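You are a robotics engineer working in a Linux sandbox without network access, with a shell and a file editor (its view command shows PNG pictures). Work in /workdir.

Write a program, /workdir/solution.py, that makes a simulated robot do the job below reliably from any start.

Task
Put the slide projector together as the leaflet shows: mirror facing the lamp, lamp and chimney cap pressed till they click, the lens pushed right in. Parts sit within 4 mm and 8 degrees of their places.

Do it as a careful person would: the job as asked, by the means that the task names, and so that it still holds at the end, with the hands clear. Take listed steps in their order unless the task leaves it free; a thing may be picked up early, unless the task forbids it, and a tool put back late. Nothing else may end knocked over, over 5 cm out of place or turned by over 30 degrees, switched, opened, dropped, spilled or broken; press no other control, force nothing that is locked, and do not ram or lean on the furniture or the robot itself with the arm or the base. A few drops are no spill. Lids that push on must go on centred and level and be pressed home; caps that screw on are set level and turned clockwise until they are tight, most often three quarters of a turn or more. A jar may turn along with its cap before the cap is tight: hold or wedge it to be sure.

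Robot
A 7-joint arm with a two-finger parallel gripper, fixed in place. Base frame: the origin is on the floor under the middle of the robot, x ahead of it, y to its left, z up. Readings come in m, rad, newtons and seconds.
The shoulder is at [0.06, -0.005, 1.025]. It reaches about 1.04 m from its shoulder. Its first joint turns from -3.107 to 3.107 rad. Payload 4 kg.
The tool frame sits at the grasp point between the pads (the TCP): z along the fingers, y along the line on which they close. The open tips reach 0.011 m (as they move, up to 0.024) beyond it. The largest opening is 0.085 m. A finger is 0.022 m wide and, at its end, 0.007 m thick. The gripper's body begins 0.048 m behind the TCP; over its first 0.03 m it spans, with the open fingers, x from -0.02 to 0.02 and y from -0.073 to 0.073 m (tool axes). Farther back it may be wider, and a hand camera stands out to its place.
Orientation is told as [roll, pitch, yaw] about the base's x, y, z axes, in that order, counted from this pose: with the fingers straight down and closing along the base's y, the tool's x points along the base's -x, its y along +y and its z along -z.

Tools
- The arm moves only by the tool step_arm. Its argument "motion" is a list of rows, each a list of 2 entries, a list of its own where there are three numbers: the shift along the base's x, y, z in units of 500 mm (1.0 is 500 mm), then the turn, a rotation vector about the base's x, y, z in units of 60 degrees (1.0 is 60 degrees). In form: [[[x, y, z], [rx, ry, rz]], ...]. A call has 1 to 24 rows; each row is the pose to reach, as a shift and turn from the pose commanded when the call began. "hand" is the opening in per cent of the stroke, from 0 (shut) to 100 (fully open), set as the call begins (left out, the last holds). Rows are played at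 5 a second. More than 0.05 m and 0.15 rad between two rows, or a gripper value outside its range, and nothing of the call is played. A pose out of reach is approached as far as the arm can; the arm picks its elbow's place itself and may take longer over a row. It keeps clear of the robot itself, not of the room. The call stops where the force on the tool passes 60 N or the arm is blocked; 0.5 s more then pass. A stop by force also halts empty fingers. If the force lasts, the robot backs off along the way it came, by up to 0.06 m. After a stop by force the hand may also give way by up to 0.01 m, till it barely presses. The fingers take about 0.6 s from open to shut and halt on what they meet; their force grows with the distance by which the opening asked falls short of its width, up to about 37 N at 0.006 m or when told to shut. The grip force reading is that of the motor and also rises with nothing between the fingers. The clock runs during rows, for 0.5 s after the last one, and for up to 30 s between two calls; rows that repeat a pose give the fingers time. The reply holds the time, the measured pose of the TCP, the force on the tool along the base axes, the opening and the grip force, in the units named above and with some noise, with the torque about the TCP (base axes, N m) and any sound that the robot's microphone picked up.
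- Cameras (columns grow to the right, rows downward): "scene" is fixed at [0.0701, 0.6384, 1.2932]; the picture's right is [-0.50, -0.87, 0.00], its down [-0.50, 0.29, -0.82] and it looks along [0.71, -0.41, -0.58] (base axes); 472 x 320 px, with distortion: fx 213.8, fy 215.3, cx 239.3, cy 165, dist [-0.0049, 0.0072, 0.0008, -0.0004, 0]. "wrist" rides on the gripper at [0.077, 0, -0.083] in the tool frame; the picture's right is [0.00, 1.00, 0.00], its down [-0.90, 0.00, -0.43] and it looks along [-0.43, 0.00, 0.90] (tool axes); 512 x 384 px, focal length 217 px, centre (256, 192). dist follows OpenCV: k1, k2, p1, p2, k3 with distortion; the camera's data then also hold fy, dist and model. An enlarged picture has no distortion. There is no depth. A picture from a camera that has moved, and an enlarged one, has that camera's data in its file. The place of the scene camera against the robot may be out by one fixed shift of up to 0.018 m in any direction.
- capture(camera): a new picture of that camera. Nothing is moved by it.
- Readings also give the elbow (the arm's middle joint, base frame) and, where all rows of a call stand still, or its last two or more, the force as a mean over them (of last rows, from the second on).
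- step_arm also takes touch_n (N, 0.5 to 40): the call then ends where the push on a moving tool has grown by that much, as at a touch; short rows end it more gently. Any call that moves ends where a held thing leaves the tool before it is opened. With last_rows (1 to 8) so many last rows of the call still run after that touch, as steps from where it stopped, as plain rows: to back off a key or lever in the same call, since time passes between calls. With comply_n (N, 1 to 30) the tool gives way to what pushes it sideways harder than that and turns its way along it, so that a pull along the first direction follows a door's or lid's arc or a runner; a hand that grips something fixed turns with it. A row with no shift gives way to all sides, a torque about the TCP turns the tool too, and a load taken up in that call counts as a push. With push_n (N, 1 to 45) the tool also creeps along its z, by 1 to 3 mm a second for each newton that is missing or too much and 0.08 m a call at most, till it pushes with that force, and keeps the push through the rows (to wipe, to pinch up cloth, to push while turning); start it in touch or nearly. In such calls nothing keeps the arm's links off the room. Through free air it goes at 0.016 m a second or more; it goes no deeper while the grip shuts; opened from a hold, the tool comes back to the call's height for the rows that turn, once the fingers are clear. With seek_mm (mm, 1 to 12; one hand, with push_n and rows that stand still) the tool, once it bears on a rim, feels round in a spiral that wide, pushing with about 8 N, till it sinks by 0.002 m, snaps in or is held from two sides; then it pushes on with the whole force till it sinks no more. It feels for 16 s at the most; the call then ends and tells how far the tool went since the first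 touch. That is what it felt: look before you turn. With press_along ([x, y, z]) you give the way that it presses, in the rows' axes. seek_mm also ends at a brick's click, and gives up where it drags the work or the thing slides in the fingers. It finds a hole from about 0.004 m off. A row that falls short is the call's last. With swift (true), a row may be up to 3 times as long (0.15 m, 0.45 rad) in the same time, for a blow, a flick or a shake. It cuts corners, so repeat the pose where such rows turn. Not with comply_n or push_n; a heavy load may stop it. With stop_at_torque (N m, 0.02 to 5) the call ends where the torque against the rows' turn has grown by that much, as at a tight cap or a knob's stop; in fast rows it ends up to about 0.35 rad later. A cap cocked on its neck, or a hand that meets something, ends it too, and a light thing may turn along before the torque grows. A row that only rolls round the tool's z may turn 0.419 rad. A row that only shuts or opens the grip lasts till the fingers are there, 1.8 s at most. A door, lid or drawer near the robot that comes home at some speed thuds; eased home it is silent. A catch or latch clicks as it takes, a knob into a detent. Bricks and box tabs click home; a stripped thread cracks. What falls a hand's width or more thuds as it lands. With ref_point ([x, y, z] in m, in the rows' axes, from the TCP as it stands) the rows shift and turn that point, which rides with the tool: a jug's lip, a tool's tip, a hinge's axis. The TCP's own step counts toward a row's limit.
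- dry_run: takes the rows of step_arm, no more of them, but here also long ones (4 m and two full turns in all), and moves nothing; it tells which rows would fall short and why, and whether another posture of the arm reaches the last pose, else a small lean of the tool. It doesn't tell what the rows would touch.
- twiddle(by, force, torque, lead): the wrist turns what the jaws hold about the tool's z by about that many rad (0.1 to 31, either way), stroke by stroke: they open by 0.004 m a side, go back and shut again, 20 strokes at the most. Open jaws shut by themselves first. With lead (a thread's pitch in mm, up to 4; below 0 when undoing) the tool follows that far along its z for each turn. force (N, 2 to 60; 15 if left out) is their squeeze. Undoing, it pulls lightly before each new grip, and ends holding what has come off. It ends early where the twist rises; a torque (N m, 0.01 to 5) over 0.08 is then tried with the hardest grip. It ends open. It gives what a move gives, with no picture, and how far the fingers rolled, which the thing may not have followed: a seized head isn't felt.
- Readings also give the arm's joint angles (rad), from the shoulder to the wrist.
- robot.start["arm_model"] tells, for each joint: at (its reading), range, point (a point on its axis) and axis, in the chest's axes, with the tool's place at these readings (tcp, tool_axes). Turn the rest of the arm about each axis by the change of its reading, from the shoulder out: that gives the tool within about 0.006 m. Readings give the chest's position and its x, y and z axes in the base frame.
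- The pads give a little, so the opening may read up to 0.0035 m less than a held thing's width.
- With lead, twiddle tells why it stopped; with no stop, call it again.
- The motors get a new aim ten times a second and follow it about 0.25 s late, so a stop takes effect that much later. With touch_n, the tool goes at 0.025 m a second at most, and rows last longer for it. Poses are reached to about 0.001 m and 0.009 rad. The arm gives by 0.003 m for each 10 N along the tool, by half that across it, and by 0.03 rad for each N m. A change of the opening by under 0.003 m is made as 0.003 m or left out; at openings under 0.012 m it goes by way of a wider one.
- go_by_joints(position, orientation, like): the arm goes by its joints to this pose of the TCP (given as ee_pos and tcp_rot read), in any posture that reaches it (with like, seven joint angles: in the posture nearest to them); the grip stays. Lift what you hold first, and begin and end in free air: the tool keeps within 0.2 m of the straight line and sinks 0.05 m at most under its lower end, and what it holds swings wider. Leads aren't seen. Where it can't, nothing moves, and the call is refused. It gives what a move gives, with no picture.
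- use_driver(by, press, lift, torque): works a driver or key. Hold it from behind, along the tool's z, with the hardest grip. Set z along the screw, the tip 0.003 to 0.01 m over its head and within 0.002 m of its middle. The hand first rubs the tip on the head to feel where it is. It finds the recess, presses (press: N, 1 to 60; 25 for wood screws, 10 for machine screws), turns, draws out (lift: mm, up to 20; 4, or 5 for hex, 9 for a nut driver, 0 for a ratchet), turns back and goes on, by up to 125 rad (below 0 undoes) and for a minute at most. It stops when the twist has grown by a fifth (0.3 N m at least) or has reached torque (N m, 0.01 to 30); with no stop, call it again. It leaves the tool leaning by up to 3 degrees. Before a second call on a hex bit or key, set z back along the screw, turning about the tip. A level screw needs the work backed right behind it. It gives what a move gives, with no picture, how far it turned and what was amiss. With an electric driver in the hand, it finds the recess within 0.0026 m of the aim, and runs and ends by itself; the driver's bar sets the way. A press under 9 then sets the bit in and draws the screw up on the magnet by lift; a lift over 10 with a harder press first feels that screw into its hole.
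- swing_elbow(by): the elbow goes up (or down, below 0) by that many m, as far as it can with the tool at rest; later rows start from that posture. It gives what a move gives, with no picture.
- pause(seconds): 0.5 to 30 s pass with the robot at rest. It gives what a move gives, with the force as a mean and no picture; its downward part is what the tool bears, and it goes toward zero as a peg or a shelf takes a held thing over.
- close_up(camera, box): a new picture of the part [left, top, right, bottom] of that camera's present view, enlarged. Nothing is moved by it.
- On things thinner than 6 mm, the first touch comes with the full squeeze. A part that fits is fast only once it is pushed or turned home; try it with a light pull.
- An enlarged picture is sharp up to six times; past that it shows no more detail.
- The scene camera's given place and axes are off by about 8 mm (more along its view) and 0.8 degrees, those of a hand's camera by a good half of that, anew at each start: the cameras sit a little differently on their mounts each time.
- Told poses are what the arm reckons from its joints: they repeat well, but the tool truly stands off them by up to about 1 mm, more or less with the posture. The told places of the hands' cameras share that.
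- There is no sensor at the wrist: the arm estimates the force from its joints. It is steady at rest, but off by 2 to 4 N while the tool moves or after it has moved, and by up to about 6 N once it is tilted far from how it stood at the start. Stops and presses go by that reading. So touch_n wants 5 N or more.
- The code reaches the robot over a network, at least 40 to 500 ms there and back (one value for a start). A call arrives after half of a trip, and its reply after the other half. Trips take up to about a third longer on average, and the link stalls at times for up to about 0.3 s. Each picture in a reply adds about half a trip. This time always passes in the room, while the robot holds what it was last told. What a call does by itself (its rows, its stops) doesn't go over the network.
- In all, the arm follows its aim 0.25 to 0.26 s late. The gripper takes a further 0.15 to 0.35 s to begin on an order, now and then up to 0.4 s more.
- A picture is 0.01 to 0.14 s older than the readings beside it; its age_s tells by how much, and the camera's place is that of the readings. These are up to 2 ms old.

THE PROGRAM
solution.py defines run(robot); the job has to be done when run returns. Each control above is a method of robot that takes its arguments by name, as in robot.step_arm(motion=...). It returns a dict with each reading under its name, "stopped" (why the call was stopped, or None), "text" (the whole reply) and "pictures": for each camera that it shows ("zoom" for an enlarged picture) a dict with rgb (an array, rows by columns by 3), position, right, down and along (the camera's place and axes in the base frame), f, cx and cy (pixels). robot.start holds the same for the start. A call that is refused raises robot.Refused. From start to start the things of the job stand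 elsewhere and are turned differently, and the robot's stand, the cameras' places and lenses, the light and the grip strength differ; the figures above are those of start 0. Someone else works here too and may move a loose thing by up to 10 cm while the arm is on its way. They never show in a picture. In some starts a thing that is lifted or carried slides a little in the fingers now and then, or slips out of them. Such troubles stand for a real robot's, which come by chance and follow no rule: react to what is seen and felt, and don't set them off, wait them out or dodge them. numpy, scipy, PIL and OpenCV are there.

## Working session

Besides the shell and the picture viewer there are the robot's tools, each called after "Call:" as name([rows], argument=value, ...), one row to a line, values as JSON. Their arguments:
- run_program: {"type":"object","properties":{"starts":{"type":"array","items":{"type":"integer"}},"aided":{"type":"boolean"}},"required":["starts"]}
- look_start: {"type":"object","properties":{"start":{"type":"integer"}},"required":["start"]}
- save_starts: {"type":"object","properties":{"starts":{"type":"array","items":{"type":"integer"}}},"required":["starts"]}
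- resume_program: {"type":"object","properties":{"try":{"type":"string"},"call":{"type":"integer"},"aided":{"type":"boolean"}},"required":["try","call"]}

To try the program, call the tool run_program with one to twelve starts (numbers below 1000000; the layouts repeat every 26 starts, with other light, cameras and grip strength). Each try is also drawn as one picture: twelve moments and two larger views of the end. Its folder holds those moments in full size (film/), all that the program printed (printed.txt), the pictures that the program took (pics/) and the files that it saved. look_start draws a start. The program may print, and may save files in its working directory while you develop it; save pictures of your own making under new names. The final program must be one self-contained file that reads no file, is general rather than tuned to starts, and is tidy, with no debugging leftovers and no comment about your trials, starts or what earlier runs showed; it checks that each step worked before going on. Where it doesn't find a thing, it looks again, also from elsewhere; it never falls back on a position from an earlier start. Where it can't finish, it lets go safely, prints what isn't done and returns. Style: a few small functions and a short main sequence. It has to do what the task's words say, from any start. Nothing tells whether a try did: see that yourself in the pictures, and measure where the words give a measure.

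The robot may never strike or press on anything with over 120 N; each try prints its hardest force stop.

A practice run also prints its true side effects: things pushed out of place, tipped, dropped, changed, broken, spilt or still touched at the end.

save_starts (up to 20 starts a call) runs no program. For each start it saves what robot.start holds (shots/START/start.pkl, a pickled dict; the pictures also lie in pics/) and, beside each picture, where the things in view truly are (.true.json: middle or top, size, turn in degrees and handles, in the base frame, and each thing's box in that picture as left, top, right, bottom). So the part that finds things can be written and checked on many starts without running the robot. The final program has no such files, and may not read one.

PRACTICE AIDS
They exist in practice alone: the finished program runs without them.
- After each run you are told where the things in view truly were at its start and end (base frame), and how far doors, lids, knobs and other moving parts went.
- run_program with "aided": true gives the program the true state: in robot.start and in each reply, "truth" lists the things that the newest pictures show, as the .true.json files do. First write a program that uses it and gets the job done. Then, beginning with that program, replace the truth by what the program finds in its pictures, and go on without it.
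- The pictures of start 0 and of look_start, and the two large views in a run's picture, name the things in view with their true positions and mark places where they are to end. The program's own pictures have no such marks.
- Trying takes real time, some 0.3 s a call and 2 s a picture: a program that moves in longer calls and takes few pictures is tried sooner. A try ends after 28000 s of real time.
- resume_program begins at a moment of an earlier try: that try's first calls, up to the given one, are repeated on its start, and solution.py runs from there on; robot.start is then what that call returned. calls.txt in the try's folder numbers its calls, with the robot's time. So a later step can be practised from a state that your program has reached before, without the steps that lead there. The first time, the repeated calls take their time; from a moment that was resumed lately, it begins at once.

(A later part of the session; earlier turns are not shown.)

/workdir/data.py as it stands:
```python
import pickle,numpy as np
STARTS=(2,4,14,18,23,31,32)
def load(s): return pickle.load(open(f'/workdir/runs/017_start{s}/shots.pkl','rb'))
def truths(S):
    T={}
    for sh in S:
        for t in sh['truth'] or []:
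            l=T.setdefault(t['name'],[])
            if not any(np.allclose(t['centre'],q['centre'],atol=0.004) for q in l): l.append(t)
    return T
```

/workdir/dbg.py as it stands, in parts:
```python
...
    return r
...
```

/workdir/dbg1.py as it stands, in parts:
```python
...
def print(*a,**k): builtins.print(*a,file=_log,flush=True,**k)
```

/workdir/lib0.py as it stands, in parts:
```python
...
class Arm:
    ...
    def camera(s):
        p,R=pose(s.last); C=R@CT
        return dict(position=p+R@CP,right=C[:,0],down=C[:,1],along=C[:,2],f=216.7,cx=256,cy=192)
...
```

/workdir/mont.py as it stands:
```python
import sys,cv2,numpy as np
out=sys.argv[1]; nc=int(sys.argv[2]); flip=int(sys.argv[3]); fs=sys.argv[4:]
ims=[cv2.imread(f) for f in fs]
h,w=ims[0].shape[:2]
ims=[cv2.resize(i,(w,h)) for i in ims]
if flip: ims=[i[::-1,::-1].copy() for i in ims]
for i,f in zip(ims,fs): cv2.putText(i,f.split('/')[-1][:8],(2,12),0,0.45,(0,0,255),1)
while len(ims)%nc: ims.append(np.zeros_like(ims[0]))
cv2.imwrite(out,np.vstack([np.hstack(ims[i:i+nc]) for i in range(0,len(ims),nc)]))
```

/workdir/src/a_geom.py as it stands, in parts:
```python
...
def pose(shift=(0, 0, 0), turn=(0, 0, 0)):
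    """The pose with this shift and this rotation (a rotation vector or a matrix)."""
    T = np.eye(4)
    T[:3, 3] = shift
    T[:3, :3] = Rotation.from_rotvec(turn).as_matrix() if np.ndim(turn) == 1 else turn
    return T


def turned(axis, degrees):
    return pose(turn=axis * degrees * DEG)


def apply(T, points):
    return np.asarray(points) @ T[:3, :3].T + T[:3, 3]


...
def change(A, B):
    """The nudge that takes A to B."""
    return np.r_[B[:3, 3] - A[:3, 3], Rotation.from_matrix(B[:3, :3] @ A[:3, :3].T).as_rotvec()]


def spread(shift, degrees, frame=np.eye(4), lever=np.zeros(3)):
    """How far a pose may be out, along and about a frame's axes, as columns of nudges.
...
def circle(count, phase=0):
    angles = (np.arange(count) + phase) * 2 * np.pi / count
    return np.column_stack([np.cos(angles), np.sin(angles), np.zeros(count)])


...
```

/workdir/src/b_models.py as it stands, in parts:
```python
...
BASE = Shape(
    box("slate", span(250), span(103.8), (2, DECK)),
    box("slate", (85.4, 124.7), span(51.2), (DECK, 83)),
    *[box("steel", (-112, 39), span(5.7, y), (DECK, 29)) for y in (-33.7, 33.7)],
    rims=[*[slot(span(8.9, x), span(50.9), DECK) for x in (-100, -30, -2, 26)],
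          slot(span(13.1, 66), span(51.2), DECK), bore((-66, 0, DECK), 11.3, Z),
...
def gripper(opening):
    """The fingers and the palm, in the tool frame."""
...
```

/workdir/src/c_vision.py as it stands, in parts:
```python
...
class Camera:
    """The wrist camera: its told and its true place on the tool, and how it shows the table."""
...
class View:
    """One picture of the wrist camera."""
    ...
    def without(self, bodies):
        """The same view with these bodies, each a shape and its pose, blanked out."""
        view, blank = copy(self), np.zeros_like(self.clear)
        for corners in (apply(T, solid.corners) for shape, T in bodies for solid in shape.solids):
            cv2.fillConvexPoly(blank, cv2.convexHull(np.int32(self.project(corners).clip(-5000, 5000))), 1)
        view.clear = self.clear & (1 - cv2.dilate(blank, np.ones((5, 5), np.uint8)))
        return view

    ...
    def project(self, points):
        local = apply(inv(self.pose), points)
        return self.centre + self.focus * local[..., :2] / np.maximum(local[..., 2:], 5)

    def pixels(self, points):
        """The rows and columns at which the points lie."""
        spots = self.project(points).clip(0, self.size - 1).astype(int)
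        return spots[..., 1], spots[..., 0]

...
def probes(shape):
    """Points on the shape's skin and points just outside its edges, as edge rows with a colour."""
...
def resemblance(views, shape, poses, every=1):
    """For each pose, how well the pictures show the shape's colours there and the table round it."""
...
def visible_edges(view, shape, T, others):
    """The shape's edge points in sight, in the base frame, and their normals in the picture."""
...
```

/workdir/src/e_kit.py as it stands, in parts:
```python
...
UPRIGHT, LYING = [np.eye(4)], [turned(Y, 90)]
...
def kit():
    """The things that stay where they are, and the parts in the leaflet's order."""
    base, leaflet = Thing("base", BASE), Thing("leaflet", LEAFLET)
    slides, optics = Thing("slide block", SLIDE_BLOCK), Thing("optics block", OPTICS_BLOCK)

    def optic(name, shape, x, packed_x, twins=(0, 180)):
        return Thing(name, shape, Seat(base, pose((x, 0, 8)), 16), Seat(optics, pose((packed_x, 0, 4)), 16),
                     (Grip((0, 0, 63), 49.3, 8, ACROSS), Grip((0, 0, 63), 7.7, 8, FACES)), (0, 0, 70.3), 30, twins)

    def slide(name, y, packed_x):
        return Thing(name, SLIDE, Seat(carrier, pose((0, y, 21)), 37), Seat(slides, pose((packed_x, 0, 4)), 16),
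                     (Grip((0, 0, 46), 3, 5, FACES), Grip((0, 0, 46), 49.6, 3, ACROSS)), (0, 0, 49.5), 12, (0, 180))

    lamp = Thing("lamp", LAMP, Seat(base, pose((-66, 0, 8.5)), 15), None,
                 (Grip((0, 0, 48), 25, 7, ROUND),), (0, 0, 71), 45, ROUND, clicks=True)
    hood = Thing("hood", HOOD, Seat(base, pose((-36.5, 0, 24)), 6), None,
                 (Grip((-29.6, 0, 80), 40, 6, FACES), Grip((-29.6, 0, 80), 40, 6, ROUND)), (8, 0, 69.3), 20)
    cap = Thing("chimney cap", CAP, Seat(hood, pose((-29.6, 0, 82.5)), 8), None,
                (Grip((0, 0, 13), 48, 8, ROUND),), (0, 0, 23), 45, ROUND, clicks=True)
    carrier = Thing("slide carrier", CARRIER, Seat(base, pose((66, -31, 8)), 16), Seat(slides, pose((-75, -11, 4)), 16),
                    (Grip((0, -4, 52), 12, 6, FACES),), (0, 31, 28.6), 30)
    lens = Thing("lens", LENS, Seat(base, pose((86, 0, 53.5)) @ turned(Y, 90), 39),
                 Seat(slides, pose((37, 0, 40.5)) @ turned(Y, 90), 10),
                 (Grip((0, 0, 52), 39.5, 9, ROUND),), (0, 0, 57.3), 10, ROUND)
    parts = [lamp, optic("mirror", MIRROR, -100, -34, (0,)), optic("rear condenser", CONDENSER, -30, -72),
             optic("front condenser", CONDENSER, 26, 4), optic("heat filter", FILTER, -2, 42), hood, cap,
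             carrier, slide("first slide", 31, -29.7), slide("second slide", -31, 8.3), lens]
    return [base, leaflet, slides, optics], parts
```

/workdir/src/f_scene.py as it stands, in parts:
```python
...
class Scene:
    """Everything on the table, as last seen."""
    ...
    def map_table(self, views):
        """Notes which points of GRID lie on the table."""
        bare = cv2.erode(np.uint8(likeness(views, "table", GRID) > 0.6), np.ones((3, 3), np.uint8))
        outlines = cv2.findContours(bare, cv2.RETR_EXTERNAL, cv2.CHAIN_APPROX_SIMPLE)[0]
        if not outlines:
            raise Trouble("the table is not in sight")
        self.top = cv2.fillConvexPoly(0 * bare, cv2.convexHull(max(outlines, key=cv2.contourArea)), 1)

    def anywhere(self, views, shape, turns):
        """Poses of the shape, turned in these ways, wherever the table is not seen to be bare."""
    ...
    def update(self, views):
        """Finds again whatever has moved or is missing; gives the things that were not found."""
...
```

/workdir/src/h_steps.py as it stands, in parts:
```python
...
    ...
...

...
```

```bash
s=s.replace('''        self.table = Thing("table", place=np.eye(4))
''','''        self.table = SimpleNamespace(pose=np.eye(4))
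''')
s=s.replace('''                if self.table in thing.carriers and not set(but) & set(thing.carriers)]''','''                if thing.carriers[-1] is self.table and not any(other in thing.carriers[:-1] for other in but)]''')
s=s.replace("root not in other.carriers]","root not in other.carriers[:-1]]").replace("if thing in rider.carriers]","if thing in rider.carriers[:-1]]")
s=s.replace('''class Scene:''','''def in_sight(views, shape, T):
    """Whether most of the shape would show in one of the views."""
    return max(view.clear[view.pixels(apply(T, shape.cloud))].mean() for view in views) > 0.7


class Scene:''')
open(p,'w').write(s)
p='/workdir/src/a_geom.py'; s=open(p).read()
s=s.replace("from itertools import product\n","from itertools import product\nfrom types import SimpleNamespace\n")
open(p,'w').write(s)
E
cat > src/g_plan.py <<'E'


# ---------------------------------------------------------------- planning grips and ways

# A way to hold a part: the tool's pose in the part's frame, and the width between the pads.
Hold = namedtuple("Hold", "tool width cost")


def raised(T, height):
    return pose(height * Z) @ T


def clearance(bodies, obstacles):
    """The least distance from the bodies to the obstacles and the table, as far as it matters."""
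    gaps = [apply(A, shape.corners)[:, 2].min() - TABLE for shape, A in bodies]
    for (shape, A), (other, B) in product(bodies, obstacles):
        points = apply(inv(B) @ A, shape.cloud)
        near = np.all((points > other.low - 40) & (points < other.high + 40), 1)
        if near.any():
            gap = min(other.distance(points[near]).min(), shape.distance(apply(inv(A) @ B, other.cloud)).min())
            gaps.append(gap - 12 * (other is LEAFLET))
    return min(gaps)


@lru_cache(maxsize=None)
def holds(grips):
    """Every way to use these grips: turned, tilted, less deep, or with a corner of the pads."""
    found = []
    for rank, (point, width, bite, yaws) in enumerate(grips):
        less, least = min(bite, 3.5), min(bite, 2)
        bites = (0, bite, 0), (0, less, 0.2), (11 - least, least, 0.6), (least - 11, least, 0.6)
        for yaw, tilt, (offset, depth, cost) in product(yaws, range(-135, 136, 15), bites):
            tool = pose(point) @ turned(Z, yaw) @ DOWN @ turned(Y, tilt) @ pose((offset, 0, depth - tip_depth(width)))
            found.append(Hold(tool, width, cost + 0.15 * rank))
    return found


def strain(tools):
    """How awkward these tool poses are: leaning, the camera low, the arm near its limits."""
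    room = np.minimum(slack(tools), slack(raised(tools, 45)))
    slope, lean = abs(tools[..., 2, 1]), np.arccos(np.clip(-tools[..., 2, 2], -1, 1))
    cost = lean ** 2 + 2 * slope ** 2 + np.maximum(-tools[..., 2, 0], 0) + 2 * np.maximum(0.4 - room, 0)
    return np.where((room > 0.05) & (slope < 0.6) & (lean < 1.5), cost, np.inf)


def approach(tool):
    """The way, as nearly up as can be, by which the open fingers leave what is between them."""
    return unit(Z - tool[:3, 1] * tool[2, 1])


def opening(tool, width, obstacles):
    """The widest opening with which the hand can come to this pose and leave it, or None."""
    if clearance([(hand(round(width)), tool)], []) > 0.8:
        for wide in (width + 14, width + 8, width + 4):
            shape = hand(int(np.ceil(wide)))
            if all(clearance([(shape, pose(gap * approach(tool)) @ tool)], obstacles) > 1.4 for gap in (0, 20, 45)):
                return wide
    return None


def way_out(shape, T, hold, out, obstacles):
    """How far a held part has to go from T in this direction to be in the clear, or None."""
    for gap in range(25, 130, 6):
        at = pose(gap * out) @ T
        if clearance([(shape, at), (hand(round(hold.width)), at @ hold.tool)], obstacles) > 14:
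            return gap if slack(at @ hold.tool) > 0.03 else None
    return None


def choose(shape, options, start, goals, out, obstacles, whim=0):
    """The easiest of the holds that takes a part from its start to one of the goals, and that goal.

    The start is None if the part is held already. The first goal is preferred. Whim adds
    chance to the choice, so that a step that failed is tried in another way.
    """
    def fits(hold, T, out):
        return (opening(T @ hold.tool, hold.width, obstacles + [(shape, T)])
                and way_out(shape, T, hold, out, obstacles))

    tools, liftable = np.array([hold.tool for hold in options]), {}
    costs = strain(np.array(goals) @ tools[:, None]) + 0.25 * (np.arange(len(goals)) > 0)
    costs += np.array([hold.cost + RANDOM.uniform(0, whim) for hold in options])[:, None]
    if start is not None:
        costs += strain(start @ tools)[:, None]
    for i, j in zip(*np.unravel_index(np.argsort(costs, None)[:np.isfinite(costs).sum()], costs.shape)):
        if i not in liftable:
            liftable[i] = start is None or fits(options[i], start, Z)
        if liftable[i] and fits(options[i], goals[j], out):
            return options[i], goals[j]
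    return None, None


def carried(load, T):
    return [(shape, T @ place) for shape, place in load]


def above(T, load, obstacles, extra=0):
    """A pose over T, or else nearer and more upright, from which the load passes over everything."""
    top = max(apply(B, shape.corners)[:, 2].max() for shape, B in obstacles if shape is not LEAFLET)
    lean, yaw = lean_and_yaw(T)
    inward = (SHOULDER + 480 * turned(Z, azimuth(T[:3, 3]))[:3, 0] - T[:3, 3]) * (1, 1, 0)
    for pull, ease in sorted(product((0, 0.1, 0.2, 0.4, 0.7, 1), (0, 0.2, 0.5, 1)), key=sum):
        over = pose(T[:3, 3] + pull * inward, (1 - ease) * lean) @ pose(turn=yaw * Z) @ DOWN
        lowest = min(apply(A, shape.corners)[:, 2].min() for shape, A in carried(load, over))
        over = raised(over, max(top + 20 + extra - lowest, 0))
        if slack(over) > 0.05 and clearance(carried(load, over), obstacles) > 15:
            return over
    raise Trouble("there is no room over the work")


def route(start, goal, load, obstacles):
    """The poses by which the load gets from start to goal without touching anything."""
    def ways():
        if norm((goal - start)[:2, 3]) < 90:
            yield []
        for extra in (0, 30, 70, 130):
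            first, last = (above(T, load, obstacles, extra) for T in (start, goal))
            yield [first, last]
            yield [first, *[inside(T) for T in (first, last)], last]

    def inside(T):
        place = SHOULDER + 450 * turned(Z, azimuth(T[:3, 3]))[:3, 0]
        return pose((*place[:2], T[2, 3] + 20), lean_and_yaw(T)[1] * Z) @ DOWN

    margin = min(10, *[clearance(carried(load, T), obstacles) - 1 for T in (start, goal)])
    for vias in ways():
        poses = path([start, *vias, goal], 15)
        if slack(poses).min() > min(0, slack(start) - 0.02) and all(
                clearance(carried(load, T), obstacles) > margin for T in poses):
            return [*vias, goal]
    raise Trouble("there is no clear way")
E
cat > src/h_steps.py <<'E'


# ---------------------------------------------------------------- doing the work

NEAR_BOX, PAD_BOX = [96, 84, 416, 324], [128, 192, 384, 384]
LOOKOUTS = [(520, -270, 1230, 20), (640, -180, 1250, 32), (640, 180, 1250, 32), (520, 270, 1230, 20)]


class Builder:
    """Looks at the table and handles the parts."""

    def __init__(self, robot):
        self.robot, self.arm, self.scene = robot, Arm(robot), Scene()
        self.camera, self.whim = None, 0

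    @property
    def held(self):
        return next((part for part in self.scene.parts if part.holder is self.arm), None)

    @property
    def load(self):
        """The bodies that move with the tool, in its frame."""
        held = [(self.held.shape, self.held.place)] if self.held else []
        return [(hand(round(self.arm.width)), np.eye(4))] + held

    def picture(self, box=None):
        if box:
            return self.robot.close_up(camera="wrist", box=box)["pictures"]["zoom"]
        return self.robot.capture(camera="wrist")["pictures"]["wrist"]

    def view(self, picture):
        view = View(self.camera, picture)
        return view.without([(gripper(round(self.arm.width)), view.tool)])

    def look(self):
        return self.view(self.picture(NEAR_BOX))

    def travel(self, goal):
        self.arm.move(*route(self.arm.aim, goal, self.load, self.scene.standing()))

    def hover(self, T):
        """Goes high over a pose."""
        self.travel(above(T, self.load, self.scene.standing()))
        self.arm.raise_elbow()

    def survey(self):
        """Looks over the whole table from above; gives the views."""
        self.arm.grip(FULL_OPENING)
        self.arm.move(raised(self.arm.aim, max(1060 - self.arm.aim[2, 3], 0)))
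        pictures = []
        for *place, lean in LOOKOUTS:
            tool = pose(place) @ turned(Z, azimuth(place)) @ turned(Y, -lean) @ turned(Z, 180) @ DOWN @ pose((-77, 0, 83))
            if not pictures:
                self.arm.swing_to(tool)
            self.arm.move(tool)
            pictures.append(self.picture())
        self.camera = self.camera or Camera(pictures, self.arm.pose)
        views = [self.view(picture) for picture in pictures]
        return views

    def vantage(self, point, yaw):
        """A pose from which the camera shows what is round the point."""
        for lean in (10, 20, 30, 40):
            T = pose(point) @ turned(Z, azimuth(point)) @ turned(Y, -lean) @ turned(Z, yaw) @ DOWN @ pose(-140 * Z)
            if slack(T) > 0.1 and clearance(carried(self.load, T), self.scene.standing()) > 20:
                return T
        return above(T, self.load, self.scene.standing())

    def get_bearings(self):
        """Finds the camera's true place on the hand, and everything on the table."""
        scene, views = self.scene, self.survey()
        pad_view = View(self.camera, self.picture(PAD_BOX))
        find_pads(pad_view)
        scene.map_table(views)
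        scene.find(views, scene.leaflet, UPRIGHT)
        if not scene.find(views, scene.base, UPRIGHT):
            raise Trouble("the base is not in sight")
        close = []
        for yaw in (100, 180, 260):
            self.travel(self.vantage(apply(scene.base.pose, DECK * Z), yaw))
            close.append(self.look())
        scene.base.settle(calibrate(pad_view, views + close, scene.base.pose))
        for view in close:
            scene.track(view, scene.base)
        scene.update(views)

    def plan(self, part, seat):
        """A hold and a place in the seat, in its holder's frame, that suit the part."""
        twins = part.twins if seat is part.home else (0,)
        goals = [seat.holder.pose @ seat.place @ turned(Z, twin) for twin in twins]
        if part is self.held:
            options, start = [Hold(inv(part.place), self.arm.width, 0)], None
        else:
            options, start = holds(part.grips), part.pose
        hold, goal = choose(part.shape, options, start, goals, way_in(part, seat), self.scene.standing(part), self.whim)
        return hold and (hold, inv(seat.holder.pose) @ goal)

    def pick(self, part, hold):
        """Takes the part with this hold and lifts it clear."""
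        arm, scene = self.arm, self.scene
        wide = opening(part.pose @ hold.tool, hold.width, scene.standing())
        arm.grip(wide)
        self.hover(part.pose @ hold.tool)
        scene.track(self.look(), part)
        up = approach(part.pose @ hold.tool)
        self.travel(pose(30 * up) @ part.pose @ hold.tool)
        scene.track(self.look(), part)
        arm.move(pose(22 * up) @ part.pose @ hold.tool, part.pose @ hold.tool, touch_n=10)
        arm.grip(0)
        if abs(arm.width - hold.width) > 1.5 + 0.08 * hold.width:
            raise Trouble(f"the fingers did not get the {part.name}")
        part.holder, part.place = arm, inv(hold.tool)
        gap = way_out(part.shape, part.pose, hold, Z, scene.standing()) or 45
        arm.move(raised(arm.aim, gap), stride=8)
        self.check_hold(self.look())

    def check_hold(self, view):
        """Sees how the part sits between the fingers."""
        lever = self.held.pose[:3, 3] - self.arm.pose[:3, 3]
        self.scene.refine(view, self.held, spread((1.5, 0.3, 2), (0.5, 2.5, 1), self.arm.pose, lever))

    def put(self, part, seat, place):
        """Carries the held part to its place in a seat, pushes it in and lets go."""
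        arm, scene = self.arm, self.scene

        def tool(gap):
            return pose(gap * way_in(part, seat)) @ seat.holder.pose @ place @ inv(part.place)

        def line_up():
            view = self.look()
            if seat.holder is not scene.table:
                scene.track(view, seat.holder)
            self.check_hold(view)

        hold = Hold(inv(part.place), arm.width, 0)
        gap = way_out(part.shape, seat.holder.pose @ place, hold, way_in(part, seat), scene.standing())
        self.hover(tool(gap))
        line_up()
        self.travel(tool(gap))
        arm.move(tool(seat.depth + 5), touch_n=8)
        line_up()
        arm.move(tool(seat.depth + 4), touch_n=8)
        self.insert(part, seat, seat.holder.pose @ place)
        part.settle(part.pose, seat.holder)
        arm.grip(opening(arm.pose, arm.width, scene.standing(part)) or arm.width + 4)
        arm.move(pose(45 * approach(arm.pose)) @ arm.aim, stride=12)

    def insert(self, part, seat, goal):
        """Pushes the held part into the seat, feeling for the way in if it lands on the rim."""
        arm, out = self.arm, way_in(part, seat)

        def gap():
            return (part.pose - goal)[:3, 3] @ out

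        def advance(force):
            arm.reach(pose(-(gap() + 2) * out) @ arm.aim, touch_n=force)

        clicks = arm.clicks
        advance(7)
        if seat.depth and gap() > max(seat.depth - 4, 3):
            arm.push(-out, 10, rows=2, seek_mm=5)
        if seat.depth and gap() > max(seat.depth - 4, 3):
            arm.move(pose(15 * out) @ arm.aim)
            raise Trouble(f"the {part.name} does not go in")
        if out[2] < 0.5:
            advance(part.force)
        elif seat.depth:
            for force in (10, 20, 30):
                if force <= part.force and arm.clicks == clicks and (part.clicks or gap() > 0.3):
                    arm.push(-out, force)
        part.clicked = arm.clicks > clicks

    def press(self, part):
        """Presses a part home with the shut fingertips."""
        arm, scene = self.arm, self.scene
        crown = Grip(tuple(part.crown + 3 * Z), 0, 0, ROUND)
        hold, _ = choose(part.shape, holds((crown,)), None, [part.pose], Z, scene.standing(part), self.whim)
        if not hold:
            raise Trouble(f"the top of the {part.name} is out of reach")
        arm.grip(0)
        self.travel(raised(part.pose @ hold.tool, 20))
        scene.track(self.look(), part.holder)
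        arm.move(raised(part.pose @ hold.tool, 8))
        arm.reach(raised(arm.aim, -35), touch_n=6)
        clicks, home = arm.clicks, apply(part.holder.pose @ part.home.place, part.crown)[2]
        for force in np.linspace(10, part.force, 4):
            arm.push(-Z, force)
            proud = apply(arm.pose, gripper(0).corners)[:, 2].min() - home
            if arm.clicks > clicks or (proud < 1 and not part.clicks):
                break
        part.clicked |= arm.clicks > clicks
        part.settle(raised(part.pose, proud - part.misfit[1]))
        arm.move(raised(arm.aim, 40), stride=12)

    def install(self, part):
        """Brings one part home."""
        if part.holder is not part.home.holder:
            plan = self.plan(part, part.home)
            if not plan:
                raise Trouble(f"there is no way to hold the {part.name}")
            if part is not self.held:
                self.pick(part, plan[0])
            self.put(part, part.home, plan[1])
        view = self.look()
        self.scene.track(view, part.holder)
        self.scene.refine(view, part, spread((0.5, 0.5, 2), 1, part.pose))
        if part.misfit[1] > 1.5 or (part.clicks and not part.clicked):
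            if part.shape is not LENS:
                self.press(part)


def way_in(part, seat):
    """The direction from which a part comes into a seat."""
    return (seat.holder.pose @ seat.place)[:3, 2] if seat is part.home else Z


def run(robot):
    builder = Builder(robot)
    builder.get_bearings()
    for part in builder.scene.parts:
        builder.install(part)
E
sed -i 's/^    clicks: bool = False$/    clicks: bool = False\n    clicked: bool = False/' src/e_kit.py
cat > dbg.py <<'E'


# ======== debug harness
import builtins, pickle, time, traceback, os
_log=open('log.txt','w'); _t0=time.time()
np.set_printoptions(precision=1,suppress=True,linewidth=200)
def log(*a): builtins.print(*a,file=_log,flush=True)
D=SimpleNamespace(truth=[],n=0,shots=[],b=None,view=None,calls=0)
TN={'base':'projector base','leaflet':'projector leaflet','hood':'lamp hood','lamp':'projector lamp','mirror':'lamp mirror','lens':'projection lens','rear condenser':'condenser lens','front condenser':'condenser lens','first slide':'mountain slide','second slide':'mountain slide'}
def terr(th):
    c=[t for t in D.truth if t['name']==TN.get(th.name,th.name)]
    if not c or not th.carriers[-1]: return ''
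    m=apply(th.pose,th.shape.middle); t=min(c,key=lambda t:norm(np.array(t['centre'])*1e3-m))
    yw=np.degrees(np.arctan2(th.pose[1,0],th.pose[0,0]))
    return f"err {m-np.array(t['centre'])*1e3} yaw {(yw-t['yaw']+180)%360-180:.1f} tilt {np.degrees(np.arccos(min(1,th.pose[2,2]))):.1f}/{t['tilt']}"
class Spy:
    def __init__(s,r): s._r=r; s.start=r.start; s.Refused=r.Refused
    def __getattr__(s,name):
        def call(**k):
            r=getattr(s._r,name)(**k); D.calls+=1
            if r.get('pictures'):
                D.truth=r.get('truth') or []; p=list(r['pictures'].values())[0]
                D.shots.append(dict(call=D.calls,pic=p,truth=D.truth,width=D.b.arm.width,tool=D.b.arm.pose))
                log(f'  #{D.calls} pic', *[l for l in r['text'].split('\n') if 'heard' in l])
            else:
                skip=('time_s','ee_pos','tcp_rot','contact_force','torque','grip_width','grasp_force','joint angles','elbow','chest position','chest axes','mean force')
                extra=[l for l in r['text'].split('\n') if l.split(':')[0] not in skip and not l.startswith('joints allow')]
                o={a:(np.round(b,1) if not isinstance(b,str) else b) for a,b in k.items() if a not in('motion','position','orientation','like','press_along')}
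                log(f"  #{D.calls} {r['time_s']}s {name if name!='step_arm' else len(k['motion'])}",*[f'{a}={b}' for a,b in o.items()],np.array(r['ee_pos'])*1e3,np.degrees(r['tcp_rot']).round(),'F',np.array(r['contact_force']),'w',round(r['grip_width']*1e3,1),'J',np.array(r['joint angles']),*extra)
            return r
        return call
def wrap(cls,name,after=None,before=None):
    f=getattr(cls,name)
    def g(self,*a,**k):
        if before: before(self,*a)
        t=time.process_time(); r=f(self,*a,**k)
        if after: after(self,r,time.process_time()-t,*a)
        return r
    setattr(cls,name,g)
_fit,_search=fit,search
def fit(views,shape,T,freedom,others=(),tries=4):
    r=_fit(views,shape,T,freedom,others,tries); D.fit=(r[1],change(T,r[0])*[1,1,1,57.3,57.3,57.3])
    if len(views)==1 and D.shots: D.shots[-1].setdefault('fits',[]).append((getattr(D,'what',''),T,r[0],r[1]))
    if getattr(D,'verbose',0): log(f'      fit {r[1]:.2f}',D.fit[1])
    return r
def search(*a,**k):
    r=_search(*a,**k); D.merit=r[1]; return r
def _state():
    if D.shots: D.shots[-1]['things']={t.name:(t.pose,getattr(t.holder,'name','arm' if t.holder is D.b.arm else 'table')) for t in D.b.scene.things if t.carriers[-1]}; D.shots[-1]['mount']=D.b.camera.mount
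def _vb(self,view,th,*a): D.verbose=1; D.what=th.name; _state()
def _va(self,r,t,view,th,*a): D.verbose=0; log(f'    seen {th.name}',terr(th),f'{t:.1f}s'); _state()
wrap(Scene,'track',_va,_vb); wrap(Scene,'refine',_va,_vb)
wrap(Scene,'find',lambda s,r,t,v,th,*a: log(f'    find {th.name} {len(a[0]) if a else 0} {r} {D.merit:.2f}',apply(th.pose,th.shape.middle) if r else '',f'{t:.1f}s'))
wrap(Builder,'get_bearings',lambda s,r,t: log('   mount',change(s.camera.told,s.camera.mount)*[1,1,1,573,573,573],s.scene.base.pose[:3,3]))
wrap(Builder,'plan',lambda s,r,t,part,seat: log(f'   plan {part.name}',r and (r[0].width,r[0].cost,r[0].tool[:3,2].round(2)),f'{t:.1f}s'))
wrap(Builder,'install',lambda s,r,t,part: log(f'  INSTALLED {part.name}',np.array(part.misfit),part.clicked),lambda s,part: log(f'== {part.name}  ({time.time()-_t0:.0f}s real)'))
for _n in ('pick','put','insert','press','survey','recover','pinch','park'):
    if hasattr(Builder,_n): wrap(Builder,_n,(lambda n: lambda s,r,t,*a: log(f'   /{n}',np.array(a[0].misfit) if a and n in('insert','press','pinch') else ''))(_n),(lambda n: lambda s,*a: log(f'   {n}'))(_n))
_init=Builder.__init__
def _i(self,robot): D.b=self; _init(self,robot)
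Builder.__init__=_i
_ti=Trouble.__init__
def _tinit(self,*a): log('  !! TROUBLE',*a); _ti(self,*a)
Trouble.__init__=_tinit
_run=run
def run(robot):
    try: _run(Spy(robot))
    except Exception: log(traceback.format_exc()); builtins.print('CRASH',traceback.format_exc()[-300:])
    finally:
        log(f'end {time.time()-_t0:.0f}s real, cpu {time.process_time():.0f}')
        pickle.dump(dict(shots=D.shots,camera=D.b.camera and vars(D.b.camera)),open('shots.pkl','wb'))
E
cat > mk.sh <<'E'
cat src/[a-h]_*.py "$@" > solution.py; python3 -m py_compile solution.py
E
sh mk.sh dbg.py; cat > lib.py <<'E'
import os,time,sys,glob,pickle,json
os.environ['OMP_NUM_THREADS']=os.environ['OPENBLAS_NUM_THREADS']='1'
exec(compile(''.join(open(f).read() for f in sorted(glob.glob('/workdir/src/[a-h]_*.py'))),'/workdir/solution.py','exec'))
np.set_printoptions(precision=2,suppress=True,linewidth=180)
E
cat > pt.py <<'E'
# offline planning test over the 26 layouts
from lib import *
def layout(s):
    T={}
    for k in (s,s+26):
        for c in ['scene','wrist']:
            f=f'shots/{k}/pics/000_{c}.true.json'
            if os.path.exists(f):
                for t in json.load(open(f))['things']: T[t['name']]=t
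    sc=Scene(); P={t.name:t for t in sc.things}
    def on(n): t=T[n]; return pose((t['centre'][0]*1e3,t['centre'][1]*1e3,TABLE))@turned(Z,t['yaw'])
    P['base'].settle(on('projector base'),sc.table); P['hood'].settle(on('lamp hood'),sc.table); P['chimney cap'].settle(on('chimney cap'),sc.table)
    P['lamp'].settle(on('projector lamp')@turned(Z,LF)@resting(LAMP,LYING[0]),sc.table)
    P['optics block'].settle(on('lamp mirror')@pose(34*X),sc.table); P['slide block'].settle(on('projection lens')@pose(-66*X),sc.table)
    far=max(T['projector base']['centre'][0]*1e3+150,T['chimney cap']['centre'][0]*1e3+30)
    P['leaflet'].settle(on('projector leaflet')@turned(Z,90)@pose(-97*X) if 'projector leaflet' in T else pose((far,T['projector base']['centre'][1]*1e3,TABLE)),sc.table)
    sc.top=np.uint8((GRID[...,0]>430)&(GRID[...,0]<1100)&(abs(GRID[...,1])<600))
    return sc
class FakeArm:
    def __init__(s): s.pose=s.aim=pose((500,0,1000))@turned(Z,180)@DOWN; s.width=85
LF=90
if __name__=='__main__':
  for s in [int(a) for a in sys.argv[1:]] or range(26):
    b=Builder.__new__(Builder); b.scene=sc=layout(s); b.arm=arm=FakeArm(); b.whim=0; o=f'{s:2d}'; t0=time.time()
    def go(T): route(arm.aim,T,b.load,sc.standing()); arm.pose=arm.aim=T
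    for part in sc.parts:
        p=b.plan(part,part.home); tag=''
        if p:
            h,pl=p; A=part.pose@h.tool; G=part.home.holder.pose@pl; out=way_in(part,part.home)
            tag='%d/%d'%(np.degrees(np.arccos(min(1,-A[2,2]))),np.degrees(np.arccos(min(1,-(G@h.tool)[2,2]))))+('' if h.cost==0 else f'c{h.cost:.2f}')+('t' if part.twins!=ROUND and not np.allclose(pl,part.home.place) else '')
            try:
                arm.width=opening(A,h.width,sc.standing()); go(above(A,b.load,sc.standing())); go(pose(30*approach(A))@A)
                arm.width=h.width; arm.pose=A; part.holder,part.place=arm,inv(h.tool)
                arm.pose=arm.aim=raised(A,way_out(part.shape,part.pose,h,Z,sc.standing()))
                H=pose(out*way_out(part.shape,G,h,out,sc.standing()))@G@h.tool
                go(above(H,b.load,sc.standing())); go(H); arm.pose=arm.aim=raised(G@h.tool,45)
            except Trouble as e: tag+='!'+str(e)[9:16]
        else: tag='NONE'; pl=part.home.place
        part.holder,part.place=part.home.holder,pl; o+=f' {tag:11s}'
    print(o,round(time.time()-t0),flush=True)
E
(timeout 500 python3 pt.py $(seq 0 12) > o1.txt 2>&1 & timeout 500 python3 pt.py $(seq 13 25) > o2.txt 2>&1; wait); cat o1.txt o2.txt
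```

```text
 0 30/59       0/0         15/15c0.15  0/0         0/0         29/29       15/15       0/0c0.60    0/0         0/0         NONE        8
 1 44/45c0.20  0/0         0/0         0/0         0/0         NONE        15/15       NONE        15/15c0.15  15/15       NONE        7
 2 46/45c0.60  0/0         0/0         0/0         0/0         29/29       30/29c0.20  NONE        15/15       15/15       15/21c0.60!no clea 4
 3 14/75       0/0         0/0         0/0         0/0         15/15       0/0         0/0c0.60    0/0         0/0         0/0         3
 4 33/59c0.60  0/0         0/0         0/0         0/0         0/0         0/0c0.60    0/0c0.60    0/0         0/0         0/0         4
 5 NONE        0/0         0/0         0/0         0/0         15/15       0/0c0.20    0/0c0.60    0/0         0/0         NONE        7
 6 NONE        0/0         0/0         0/0         0/0         NONE        0/0         0/0c0.60    0/0         0/0         0/0         3
 7 NONE        0/0         0/0         0/0         0/0         NONE        0/0c0.60    0/0c0.60    0/0         0/0         0/0         14
 8 29/59       15/15       0/0         0/0         0/0         45/45c0.35  14/14       0/0c0.60    0/0         0/0         15/0        3
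 9 44/45c0.20  15/15       15/15       0/0         0/0         45/45c0.35  15/15c0.20  0/0c0.60    0/0         0/0         0/0         3
10 21/75c0.60  15/15       15/15       0/0         0/0         29/29c0.15!no clea 0/0c0.60    0/0c0.60    0/0         0/0         0/0         4
11 NONE        15/14       0/0         0/0         0/0         29/29c0.15  29/29c0.20  0/0c0.60    0/0         0/0         0/0         3
12 29/59       0/0         0/0         0/0         0/0         14/15       0/0         0/0c0.60    0/0         0/0         0/0c0.20    3
13 NONE        0/0         0/0         0/0         0/0         NONE        15/15       0/0c0.60    0/0         0/0         0/0         4
14 14/75c0.60  0/0         0/0         0/0         0/0         NONE        15/15       0/0c0.60    0/0         0/0         NONE        10
15 29/59       0/0         0/0         0/0         0/0         0/0         14/15c0.20  0/0c0.60    0/0         0/0         0/0         3
16 29/59       0/0         0/0         0/0         0/0         29/30c0.15  15/15       15/15c0.60  15/15       15/15       21/21c0.60  5
17 21/75c0.60  0/0         0/0         0/0         0/0         29/29c0.15  0/0         0/0c0.60    0/0         0/0         NONE        6
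18 NONE        15/15       15/15c0.15  15/15       15/15       NONE        NONE        0/0c0.60    0/0c0.15    0/0t        0/0         4
19 29/59       0/0         0/0         0/0         0/0         NONE        15/14       0/0c0.60    0/0         0/0         0/0         3
20 NONE        0/0         0/0         0/0         0/0         15/15c0.15  0/0c0.60    0/0c0.60    0/0c0.15    0/0t        0/0         4
21 NONE        0/0         0/0         0/0         0/0         NONE        15/15       0/0c0.60    0/0         0/0         0/0         6
22 NONE        15/15c0.15  15/15c0.15  0/0         0/0         NONE        14/15       NONE        15/15c0.15  15/15c0.75  NONE        4
23 NONE        29/29       15/14       15/14       15/14       29/29c0.15  29/29c0.20  0/0c0.60    14/14t      14/14t      14/0        3
24 14/75       0/0         0/0         0/0         0/0         29/29c0.15  29/29c0.20  0/0c0.60    0/0         0/0         0/0!no clea 4
25 33/59c0.60  0/0         0/0         0/0         0/0         15/15c0.15  30/30c0.20  0/0c0.60    0/0         0/0         0/0         3
```

```bash
cd /workdir; python3 - <<'E'
from data import *
for s in STARTS:
    T=truths(load(s)); print(s,T['projector leaflet'][0]['centre'],T['projector base'][0]['centre'],T['chimney cap'][0]['centre'],T['lamp hood'][0]['centre'])
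E
sed -i 's/Grip((0, -4, 52), 12, 6, FACES)/Grip((0, -8, 52), 12, 6, FACES)/' src/e_kit.py
sed -i "s/\*1e3+150,T\['chimney cap'\]\['centre'\]\[0\]\*1e3+30)/*1e3+220,T['chimney cap']['centre'][0]*1e3+80)/" pt.py; sh mk.sh dbg.py
(timeout 500 python3 pt.py $(seq 0 12) > o1.txt 2>&1 & timeout 500 python3 pt.py $(seq 13 25) > o2.txt 2>&1; wait); cat o1.txt o2.txt
```

```text
2 [0.999, 0.149, 0.873] [0.68, 0.089, 0.782] [0.895, -0.138, 0.751] [0.749, 0.468, 0.785]
4 [0.919, 0.206, 0.873] [0.529, 0.025, 0.782] [0.726, -0.047, 0.751] [0.646, 0.315, 0.785]
14 [0.926, -0.005, 0.873] [0.566, 0.15, 0.782] [0.506, -0.017, 0.751] [0.785, 0.461, 0.785]
18 [1.018, 0.023, 0.873] [0.624, 0.086, 0.782] [0.799, 0.053, 0.751] [0.953, 0.366, 0.785]
23 [1.105, 0.002, 0.873] [0.793, 0.04, 0.782] [0.749, -0.171, 0.751] [0.736, 0.449, 0.785]
31 [0.925, 0.017, 0.873] [0.591, -0.012, 0.782] [0.706, -0.163, 0.751] [0.651, 0.403, 0.785]
32 [0.85, -0.069, 0.873] [0.613, 0.039, 0.782] [0.619, -0.253, 0.751] [0.85, 0.333, 0.785]
 0 30/59       0/0         15/15c0.15  0/0         0/0         29/29       15/15       0/0c0.60    0/0         0/0         15/21c0.60  5
 1 44/45c0.20  0/0         0/0         0/0         0/0         NONE        15/15       NONE        15/15c0.15  15/15       NONE        6
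 2 46/45c0.60  0/0         0/0         0/0         0/0         29/29       30/29c0.20  NONE        15/15       15/15       15/21c0.60!no clea 4
 3 14/75       0/0         0/0         0/0         0/0         15/15       0/0         0/0c0.60    0/0         0/0         0/0         3
 4 33/59c0.60  0/0         0/0         0/0         0/0         0/0         0/0         0/0c0.60    0/0         0/0         0/0         3
 5 NONE        0/0         0/0         0/0         0/0         15/15       0/0         0/0c0.60    0/0         0/0         15/21c0.60  6
 6 NONE        0/0         0/0         0/0         0/0         45/45c0.35  0/0         0/0c0.60    0/0         0/0         0/0         3
 7 NONE        0/0         0/0         0/0         0/0         14/14c0.15  0/0         0/0c0.60    0/0         0/0         0/0         3
 8 29/59       15/15       0/0         0/0         0/0         45/45c0.35  14/14       15/15c0.20  0/0         0/0         15/0        3
 9 44/45c0.20  15/15       15/15       0/0         0/0         45/45c0.35  15/15       0/0c0.60    0/0         0/0         0/0         3
10 21/75c0.60  15/15       15/15       0/0         0/0         29/29c0.15  0/0         0/0c0.60    0/0         0/0         0/0         3
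11 NONE        15/14       0/0         0/0         0/0         29/29c0.15  15/14       15/14c0.20  0/0         0/0         0/0         3
12 29/59       0/0         0/0         0/0         0/0         14/15c0.15  0/0         0/0c0.60    0/0         0/0         0/0         2
13 NONE        0/0         0/0         0/0         0/0         29/30c0.15  15/15       0/0c0.60    0/0         0/0         0/0         3
14 14/75c0.60  0/0         0/0         0/0         0/0         45/45c0.35  15/15       0/0c0.60    0/0         0/0         0/0         3
15 29/59       0/0         0/0         0/0         0/0         0/0         14/15       0/0c0.60    0/0         0/0         0/0         3
16 29/59       0/0         0/0         0/0         0/0         29/30c0.15  15/15       15/15c0.20  15/15       15/15       15/15c0.20!no clea 4
17 21/75c0.60  0/0         0/0         0/0         0/0         29/29c0.15  0/0         0/0c0.60    0/0         0/0         NONE        6
18 NONE        15/15       15/15c0.15  15/15       15/15       NONE        14/15       0/0c0.60    0/0c0.15    0/0t        0/0         3
19 29/59       0/0         0/0         0/0         0/0         NONE        15/14       0/0c0.60    0/0         0/0         0/0         3
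20 NONE        0/0         0/0         0/0         0/0         15/15c0.15  0/0         0/0c0.60    0/0c0.15    0/0t        0/0         4
21 NONE        0/0         0/0         0/0         0/0         15/15       15/15       0/0c0.60    0/0         0/0         0/0         3
22 NONE        15/15c0.15  15/15c0.15  0/0         0/0         NONE        14/15       NONE        15/15c0.15  15/15c0.75  NONE        5
23 NONE        29/29       15/14       15/14       15/14       29/29c0.15  29/29c0.20  0/0c0.60    14/14t      14/14t      14/0        3
24 14/75       0/0         0/0         0/0         0/0         29/29c0.15  15/14       0/0c0.60    0/0         0/0         0/0!no clea 4
25 33/59c0.60  0/0         0/0         0/0         0/0         15/15c0.15  15/15       0/0c0.60    0/0         0/0         0/0         2
```

Call:
run_program(starts=[12], aided=true)

```text
start 12: the program ran to its end; ended at 24 s after 12 calls; force stops 0; side effects: none; picture: runs/018_start12/film.png
truly, at the start (base frame, m): projector base middle [0.57, -0.029, 0.782], turned -56.0 degrees; lamp mirror middle [0.482, 0.277, 0.779], turned -86.0 degrees; condenser lens middle [0.48, 0.315, 0.779], turned -86.0 degrees; heat filter middle [0.487, 0.201, 0.779], turned -86.0 degrees; condenser lens middle [0.484, 0.239, 0.779], turned -86.0 degrees; lamp hood middle [0.722, 0.288, 0.785], turned 125.0 degrees; slide carrier middle [0.516, -0.248, 0.773], turned -107.0 degrees; mountain slide middle [0.513, -0.294, 0.769], turned -107.0 degrees; mountain slide middle [0.502, -0.331, 0.769], turned -107.0 degrees; projection lens middle [0.484, -0.385, 0.781], turned -107.0 degrees; projector lamp middle [0.587, 0.318, 0.753], turned 13.0 degrees; chimney cap middle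 [0.684, -0.234, 0.751], turned 123.0 degrees; slide block middle [0.504, -0.322, 0.754], turned -107.0 degrees
truly, at the end (base frame, m): projector base middle [0.57, -0.029, 0.782], turned -56.0 degrees; lamp mirror middle [0.482, 0.277, 0.779], turned -86.0 degrees; condenser lens middle [0.48, 0.315, 0.779], turned -86.0 degrees; heat filter middle [0.487, 0.201, 0.779], turned -86.0 degrees; condenser lens middle [0.484, 0.239, 0.779], turned -86.0 degrees; lamp hood middle [0.722, 0.288, 0.785], turned 125.0 degrees; slide carrier middle [0.516, -0.248, 0.773], turned -107.0 degrees; mountain slide middle [0.513, -0.294, 0.769], turned -107.0 degrees; mountain slide middle [0.502, -0.331, 0.769], turned -107.0 degrees; projection lens middle [0.484, -0.385, 0.781], turned -107.0 degrees; projector lamp middle [0.587, 0.318, 0.753], turned 13.0 degrees; chimney cap middle [0.684, -0.234, 0.751], turned 123.0 degrees; optics block middle [0.484, 0.243, 0.75], turned -86.0 degrees
CRASH ings()
    ~~~~~~~~~~~~~~~~~~~~^^
  File "solution.py", line 1215, in g
    t=time.process_time(); r=f(self,*a,**k)
                             ~^^^^^^^^^^^^^
  File "solution.py", line 1035, in get_bearings
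    raise Trouble("the base is not in sight")
<run_path>.Trouble: the base is not in sight
```

```bash
cd /workdir; cat runs/018_start12/log.txt | cut -c1-220 | head -20; python3 mont.py m1.png 2 0 $(ls runs/018_start12/pics/*wrist.png | tail -4); wc -l solution.py
```

```text
   survey
  #1 1.2s 2 hand=100.0 [ 454.5  -69.5 1099. ] [0. 0. 0.] F [ 0.2 -0.3  0.1] w 85.2 J [ 0.1  0.2  0.4  1.5 -0.1  1.5 -2.9]
  #2 2.6s 2 [ 454.5  -69.5 1099. ] [0. 0. 0.] F [ 0.1 -0.3  0.1] w 85.2 J [ 0.1  0.2  0.4  1.5 -0.1  1.5 -2.9]
  #3 11.9s go_by_joints [ 481.8 -248.  1125.6] [ -0.  20. 149.] F [-1.7  1.4 -0.1] w 85.2 J [-0.6  0.2 -0.1  1.5  0.   1.2 -0. ]
  #4 13.3s 2 [ 482.4 -247.2 1125.7] [  0.  20. 150.] F [-2.2  0.1 -0.2] w 85.2 J [-0.6  0.2 -0.1  1.5  0.   1.1 -0. ]
  #5 pic
  #6 16.1s 5 [ 620.1 -173.  1139.7] [  0.  32. 163.] F [-2.8 -0.1 -0.3] w 85.2 J [-0.4  0.3 -0.2  1.4  0.1  0.9 -0.1]
  #7 pic
  #8 19.9s 10 [ 619.8  174.5 1138.5] [   0.   32. -162.] F [-3.2 -0.5  0.2] w 85.2 J [-0.   0.3 -0.4  1.4  0.2  0.9 -0.1]
  #9 pic
  #10 22.5s 5 [ 481.5  247.9 1125.8] [   0.   20. -150.] F [ 0.  -1.  -0.1] w 85.2 J [ 0.1  0.2 -0.5  1.5  0.1  1.1 -0.1]
  #11 pic
   /survey 
  #12 pic
    find leaflet 1 True 0.32 [928.7  13.3 873.6] 0.8s
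    find base 1 False 0.14  1.5s
  !! TROUBLE the base is not in sight
Traceback (most recent call last):
  File "solution.py", line 1246, in run
    try: _run(Spy(robot))
1250 solution.py
```

View /workdir/m1.png

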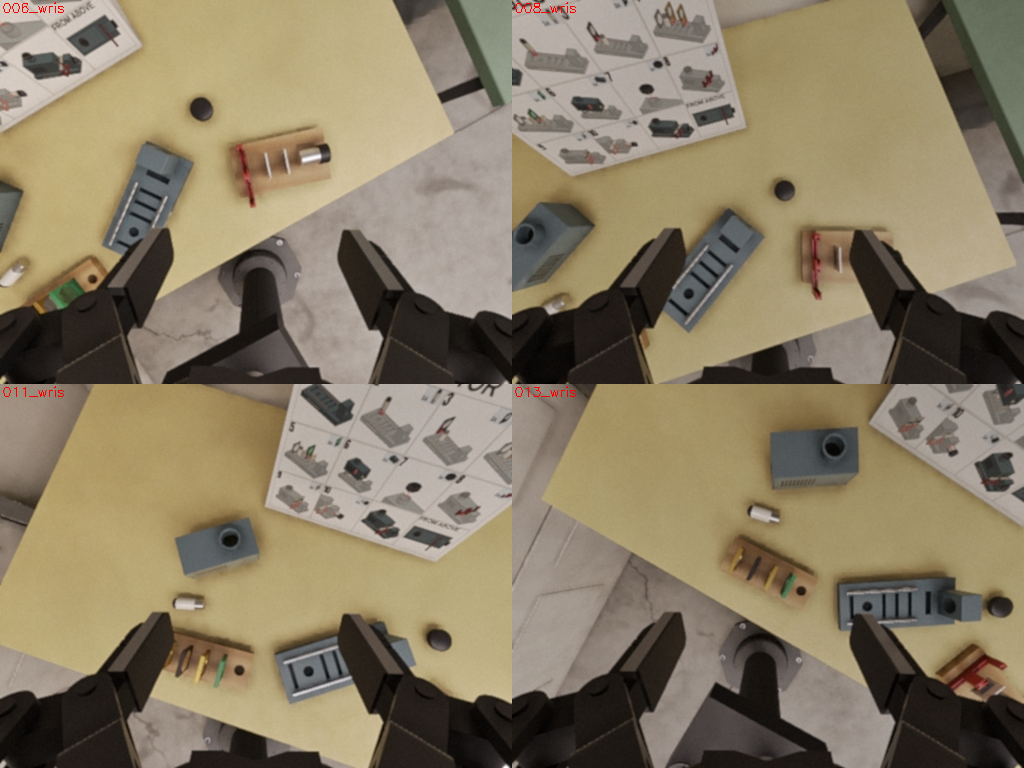

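```bash
cd /workdir; cat >> lib.py <<'E'
def rec(run):
    d=pickle.load(open(glob.glob(f'/workdir/runs/{run}*/shots.pkl')[0],'rb')); cam=Camera.__new__(Camera); vars(cam).update(d['camera']); return d['shots'],cam
def vw(cam,s):
    v=View(cam,s['pic']); return v.without([(gripper(round(s['width'])),v.tool)])
def draw(view,items,sc=1,col=(255,0,255),im=None):
    if im is None:
        im=np.uint8(np.clip(view.image*view.camera.table_rgb-8,0,255))[...,::-1].copy(); im=cv2.resize(im,None,fx=sc,fy=sc,interpolation=cv2.INTER_CUBIC)
    for k,(sh,T) in enumerate(items):
        P,_=visible_edges(view,sh,T,items[:k]+items[k+1:])
        for u,v in view.project(P)*sc-0.5: cv2.circle(im,(int(u*16),int(v*16)),8,col,-1,cv2.LINE_AA,4)
    return im
E
cat > t1.py <<'E'
from lib import *
S,cam=rec('018'); print(change(cam.told,cam.mount)); V=[vw(cam,s) for s in S[:4]]; sc=Scene(); sc.map_table(V)
T0=pose((570,-29,740))@turned(Z,-56); fr=spread((4,4,.1),(.05,.05,4))
print(resemblance(V,BASE,T0[None]),fit(V,BASE,T0,fr)[1])
for v in V:
    T,a=fit([v],BASE,T0,fr); print(change(T0,T),a,resemblance([v],BASE,T[None]))
    t=time.time(); T,m=search([v],BASE,sc.anywhere([v],BASE,UPRIGHT),fr); print('   ',change(T0,T),m,time.time()-t)
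E
python3 t1.py
```

```text
[-5.88  0.3   6.15  0.    0.   -0.  ]
[0.35] 0.3686383647574782
[ 2.14 -2.15 -0.   -0.   -0.    0.  ] 0.5659295574926716 [0.31]
    [-2.23  5.93 -1.99 -0.    0.   -0.  ] 0.2766083406400478 0.7762186527252197
[ 1.98  0.15 -0.   -0.   -0.    0.01] 0.5710950301720565 [0.23]
    [114.63 391.89  -1.96  -0.     0.     0.07] 0.07390404146330394 0.7307980060577393
[-2.39  2.13 -0.    0.   -0.   -0.01] 0.4947020597707472 [0.18]
    [ 364.63 -157.1    -2.22    0.      0.     -2.8 ] 0.07186597780275056 0.7963788509368896
[-2.52 -0.73 -0.01  0.   -0.    0.  ] 0.4647307249578634 [0.27]
    [ 44.64 -85.8   -2.09  -0.     0.    -0.07] 0.07406593522387481 0.8371119499206543
```

```bash
cd /workdir; cat > t1.py <<'E'
from lib import *
S,cam=rec('018'); V=[vw(cam,s) for s in S[:4]]; print(cam.table_rgb)
pal=np.array([(90,200,200),(200,120,60),(60,60,60),(255,255,255),(170,170,170),(0,150,255),(0,200,0),(0,0,255),(60,90,160)])
ims=[]
for v in V[1:4:2]:
    ims.append(np.uint8(pal[v.colours.argmax(0)]*v.colours.max(0)[...,None]))
    r,g,b=np.log(v.image).transpose(2,0,1); ims.append(cv2.applyColorMap(np.uint8(np.clip((r-g)*400+128,0,255)),cv2.COLORMAP_JET))
cv2.imwrite('m1.png',np.vstack([np.hstack(ims[:2]),np.hstack(ims[2:])]))
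T0=pose((570,-29,740))@turned(Z,-56); skin,halo=probes(BASE); print(len(skin),len(halo))
for v in V:
    k=skin[skin[:,8]>0.5]; px=v.pixels(apply(T0,k[:,:3])); ok=(v.clear[px]>0)&(k[:,12]==1); L=np.log(v.image[px][ok]); print(np.percentile(np.c_[L[:,0]-L[:,1],L[:,2]-L[:,1],L[:,1]],[15,50,85],axis=0).T.ravel(),v.colours[1][px][ok].mean(),v.colours[0][v.pixels(apply(T0,halo[:,:3]))].mean())
E
python3 t1.py
```

```text
[177. 160. 116.]
292 241
[-0.17 -0.16 -0.06  0.27  0.35  0.36 -0.48 -0.39 -0.29] 0.83573663 0.38060334
[-0.17 -0.15 -0.08  0.23  0.34  0.35 -0.53 -0.42 -0.38] 0.8632012 0.39365575
[-0.15 -0.11  0.01  0.01  0.32  0.35 -0.5  -0.25 -0.07] 0.65926427 0.25398314
[-0.17 -0.16 -0.06  0.19  0.35  0.36 -0.65 -0.41 -0.34] 0.8121522 0.22003599
```

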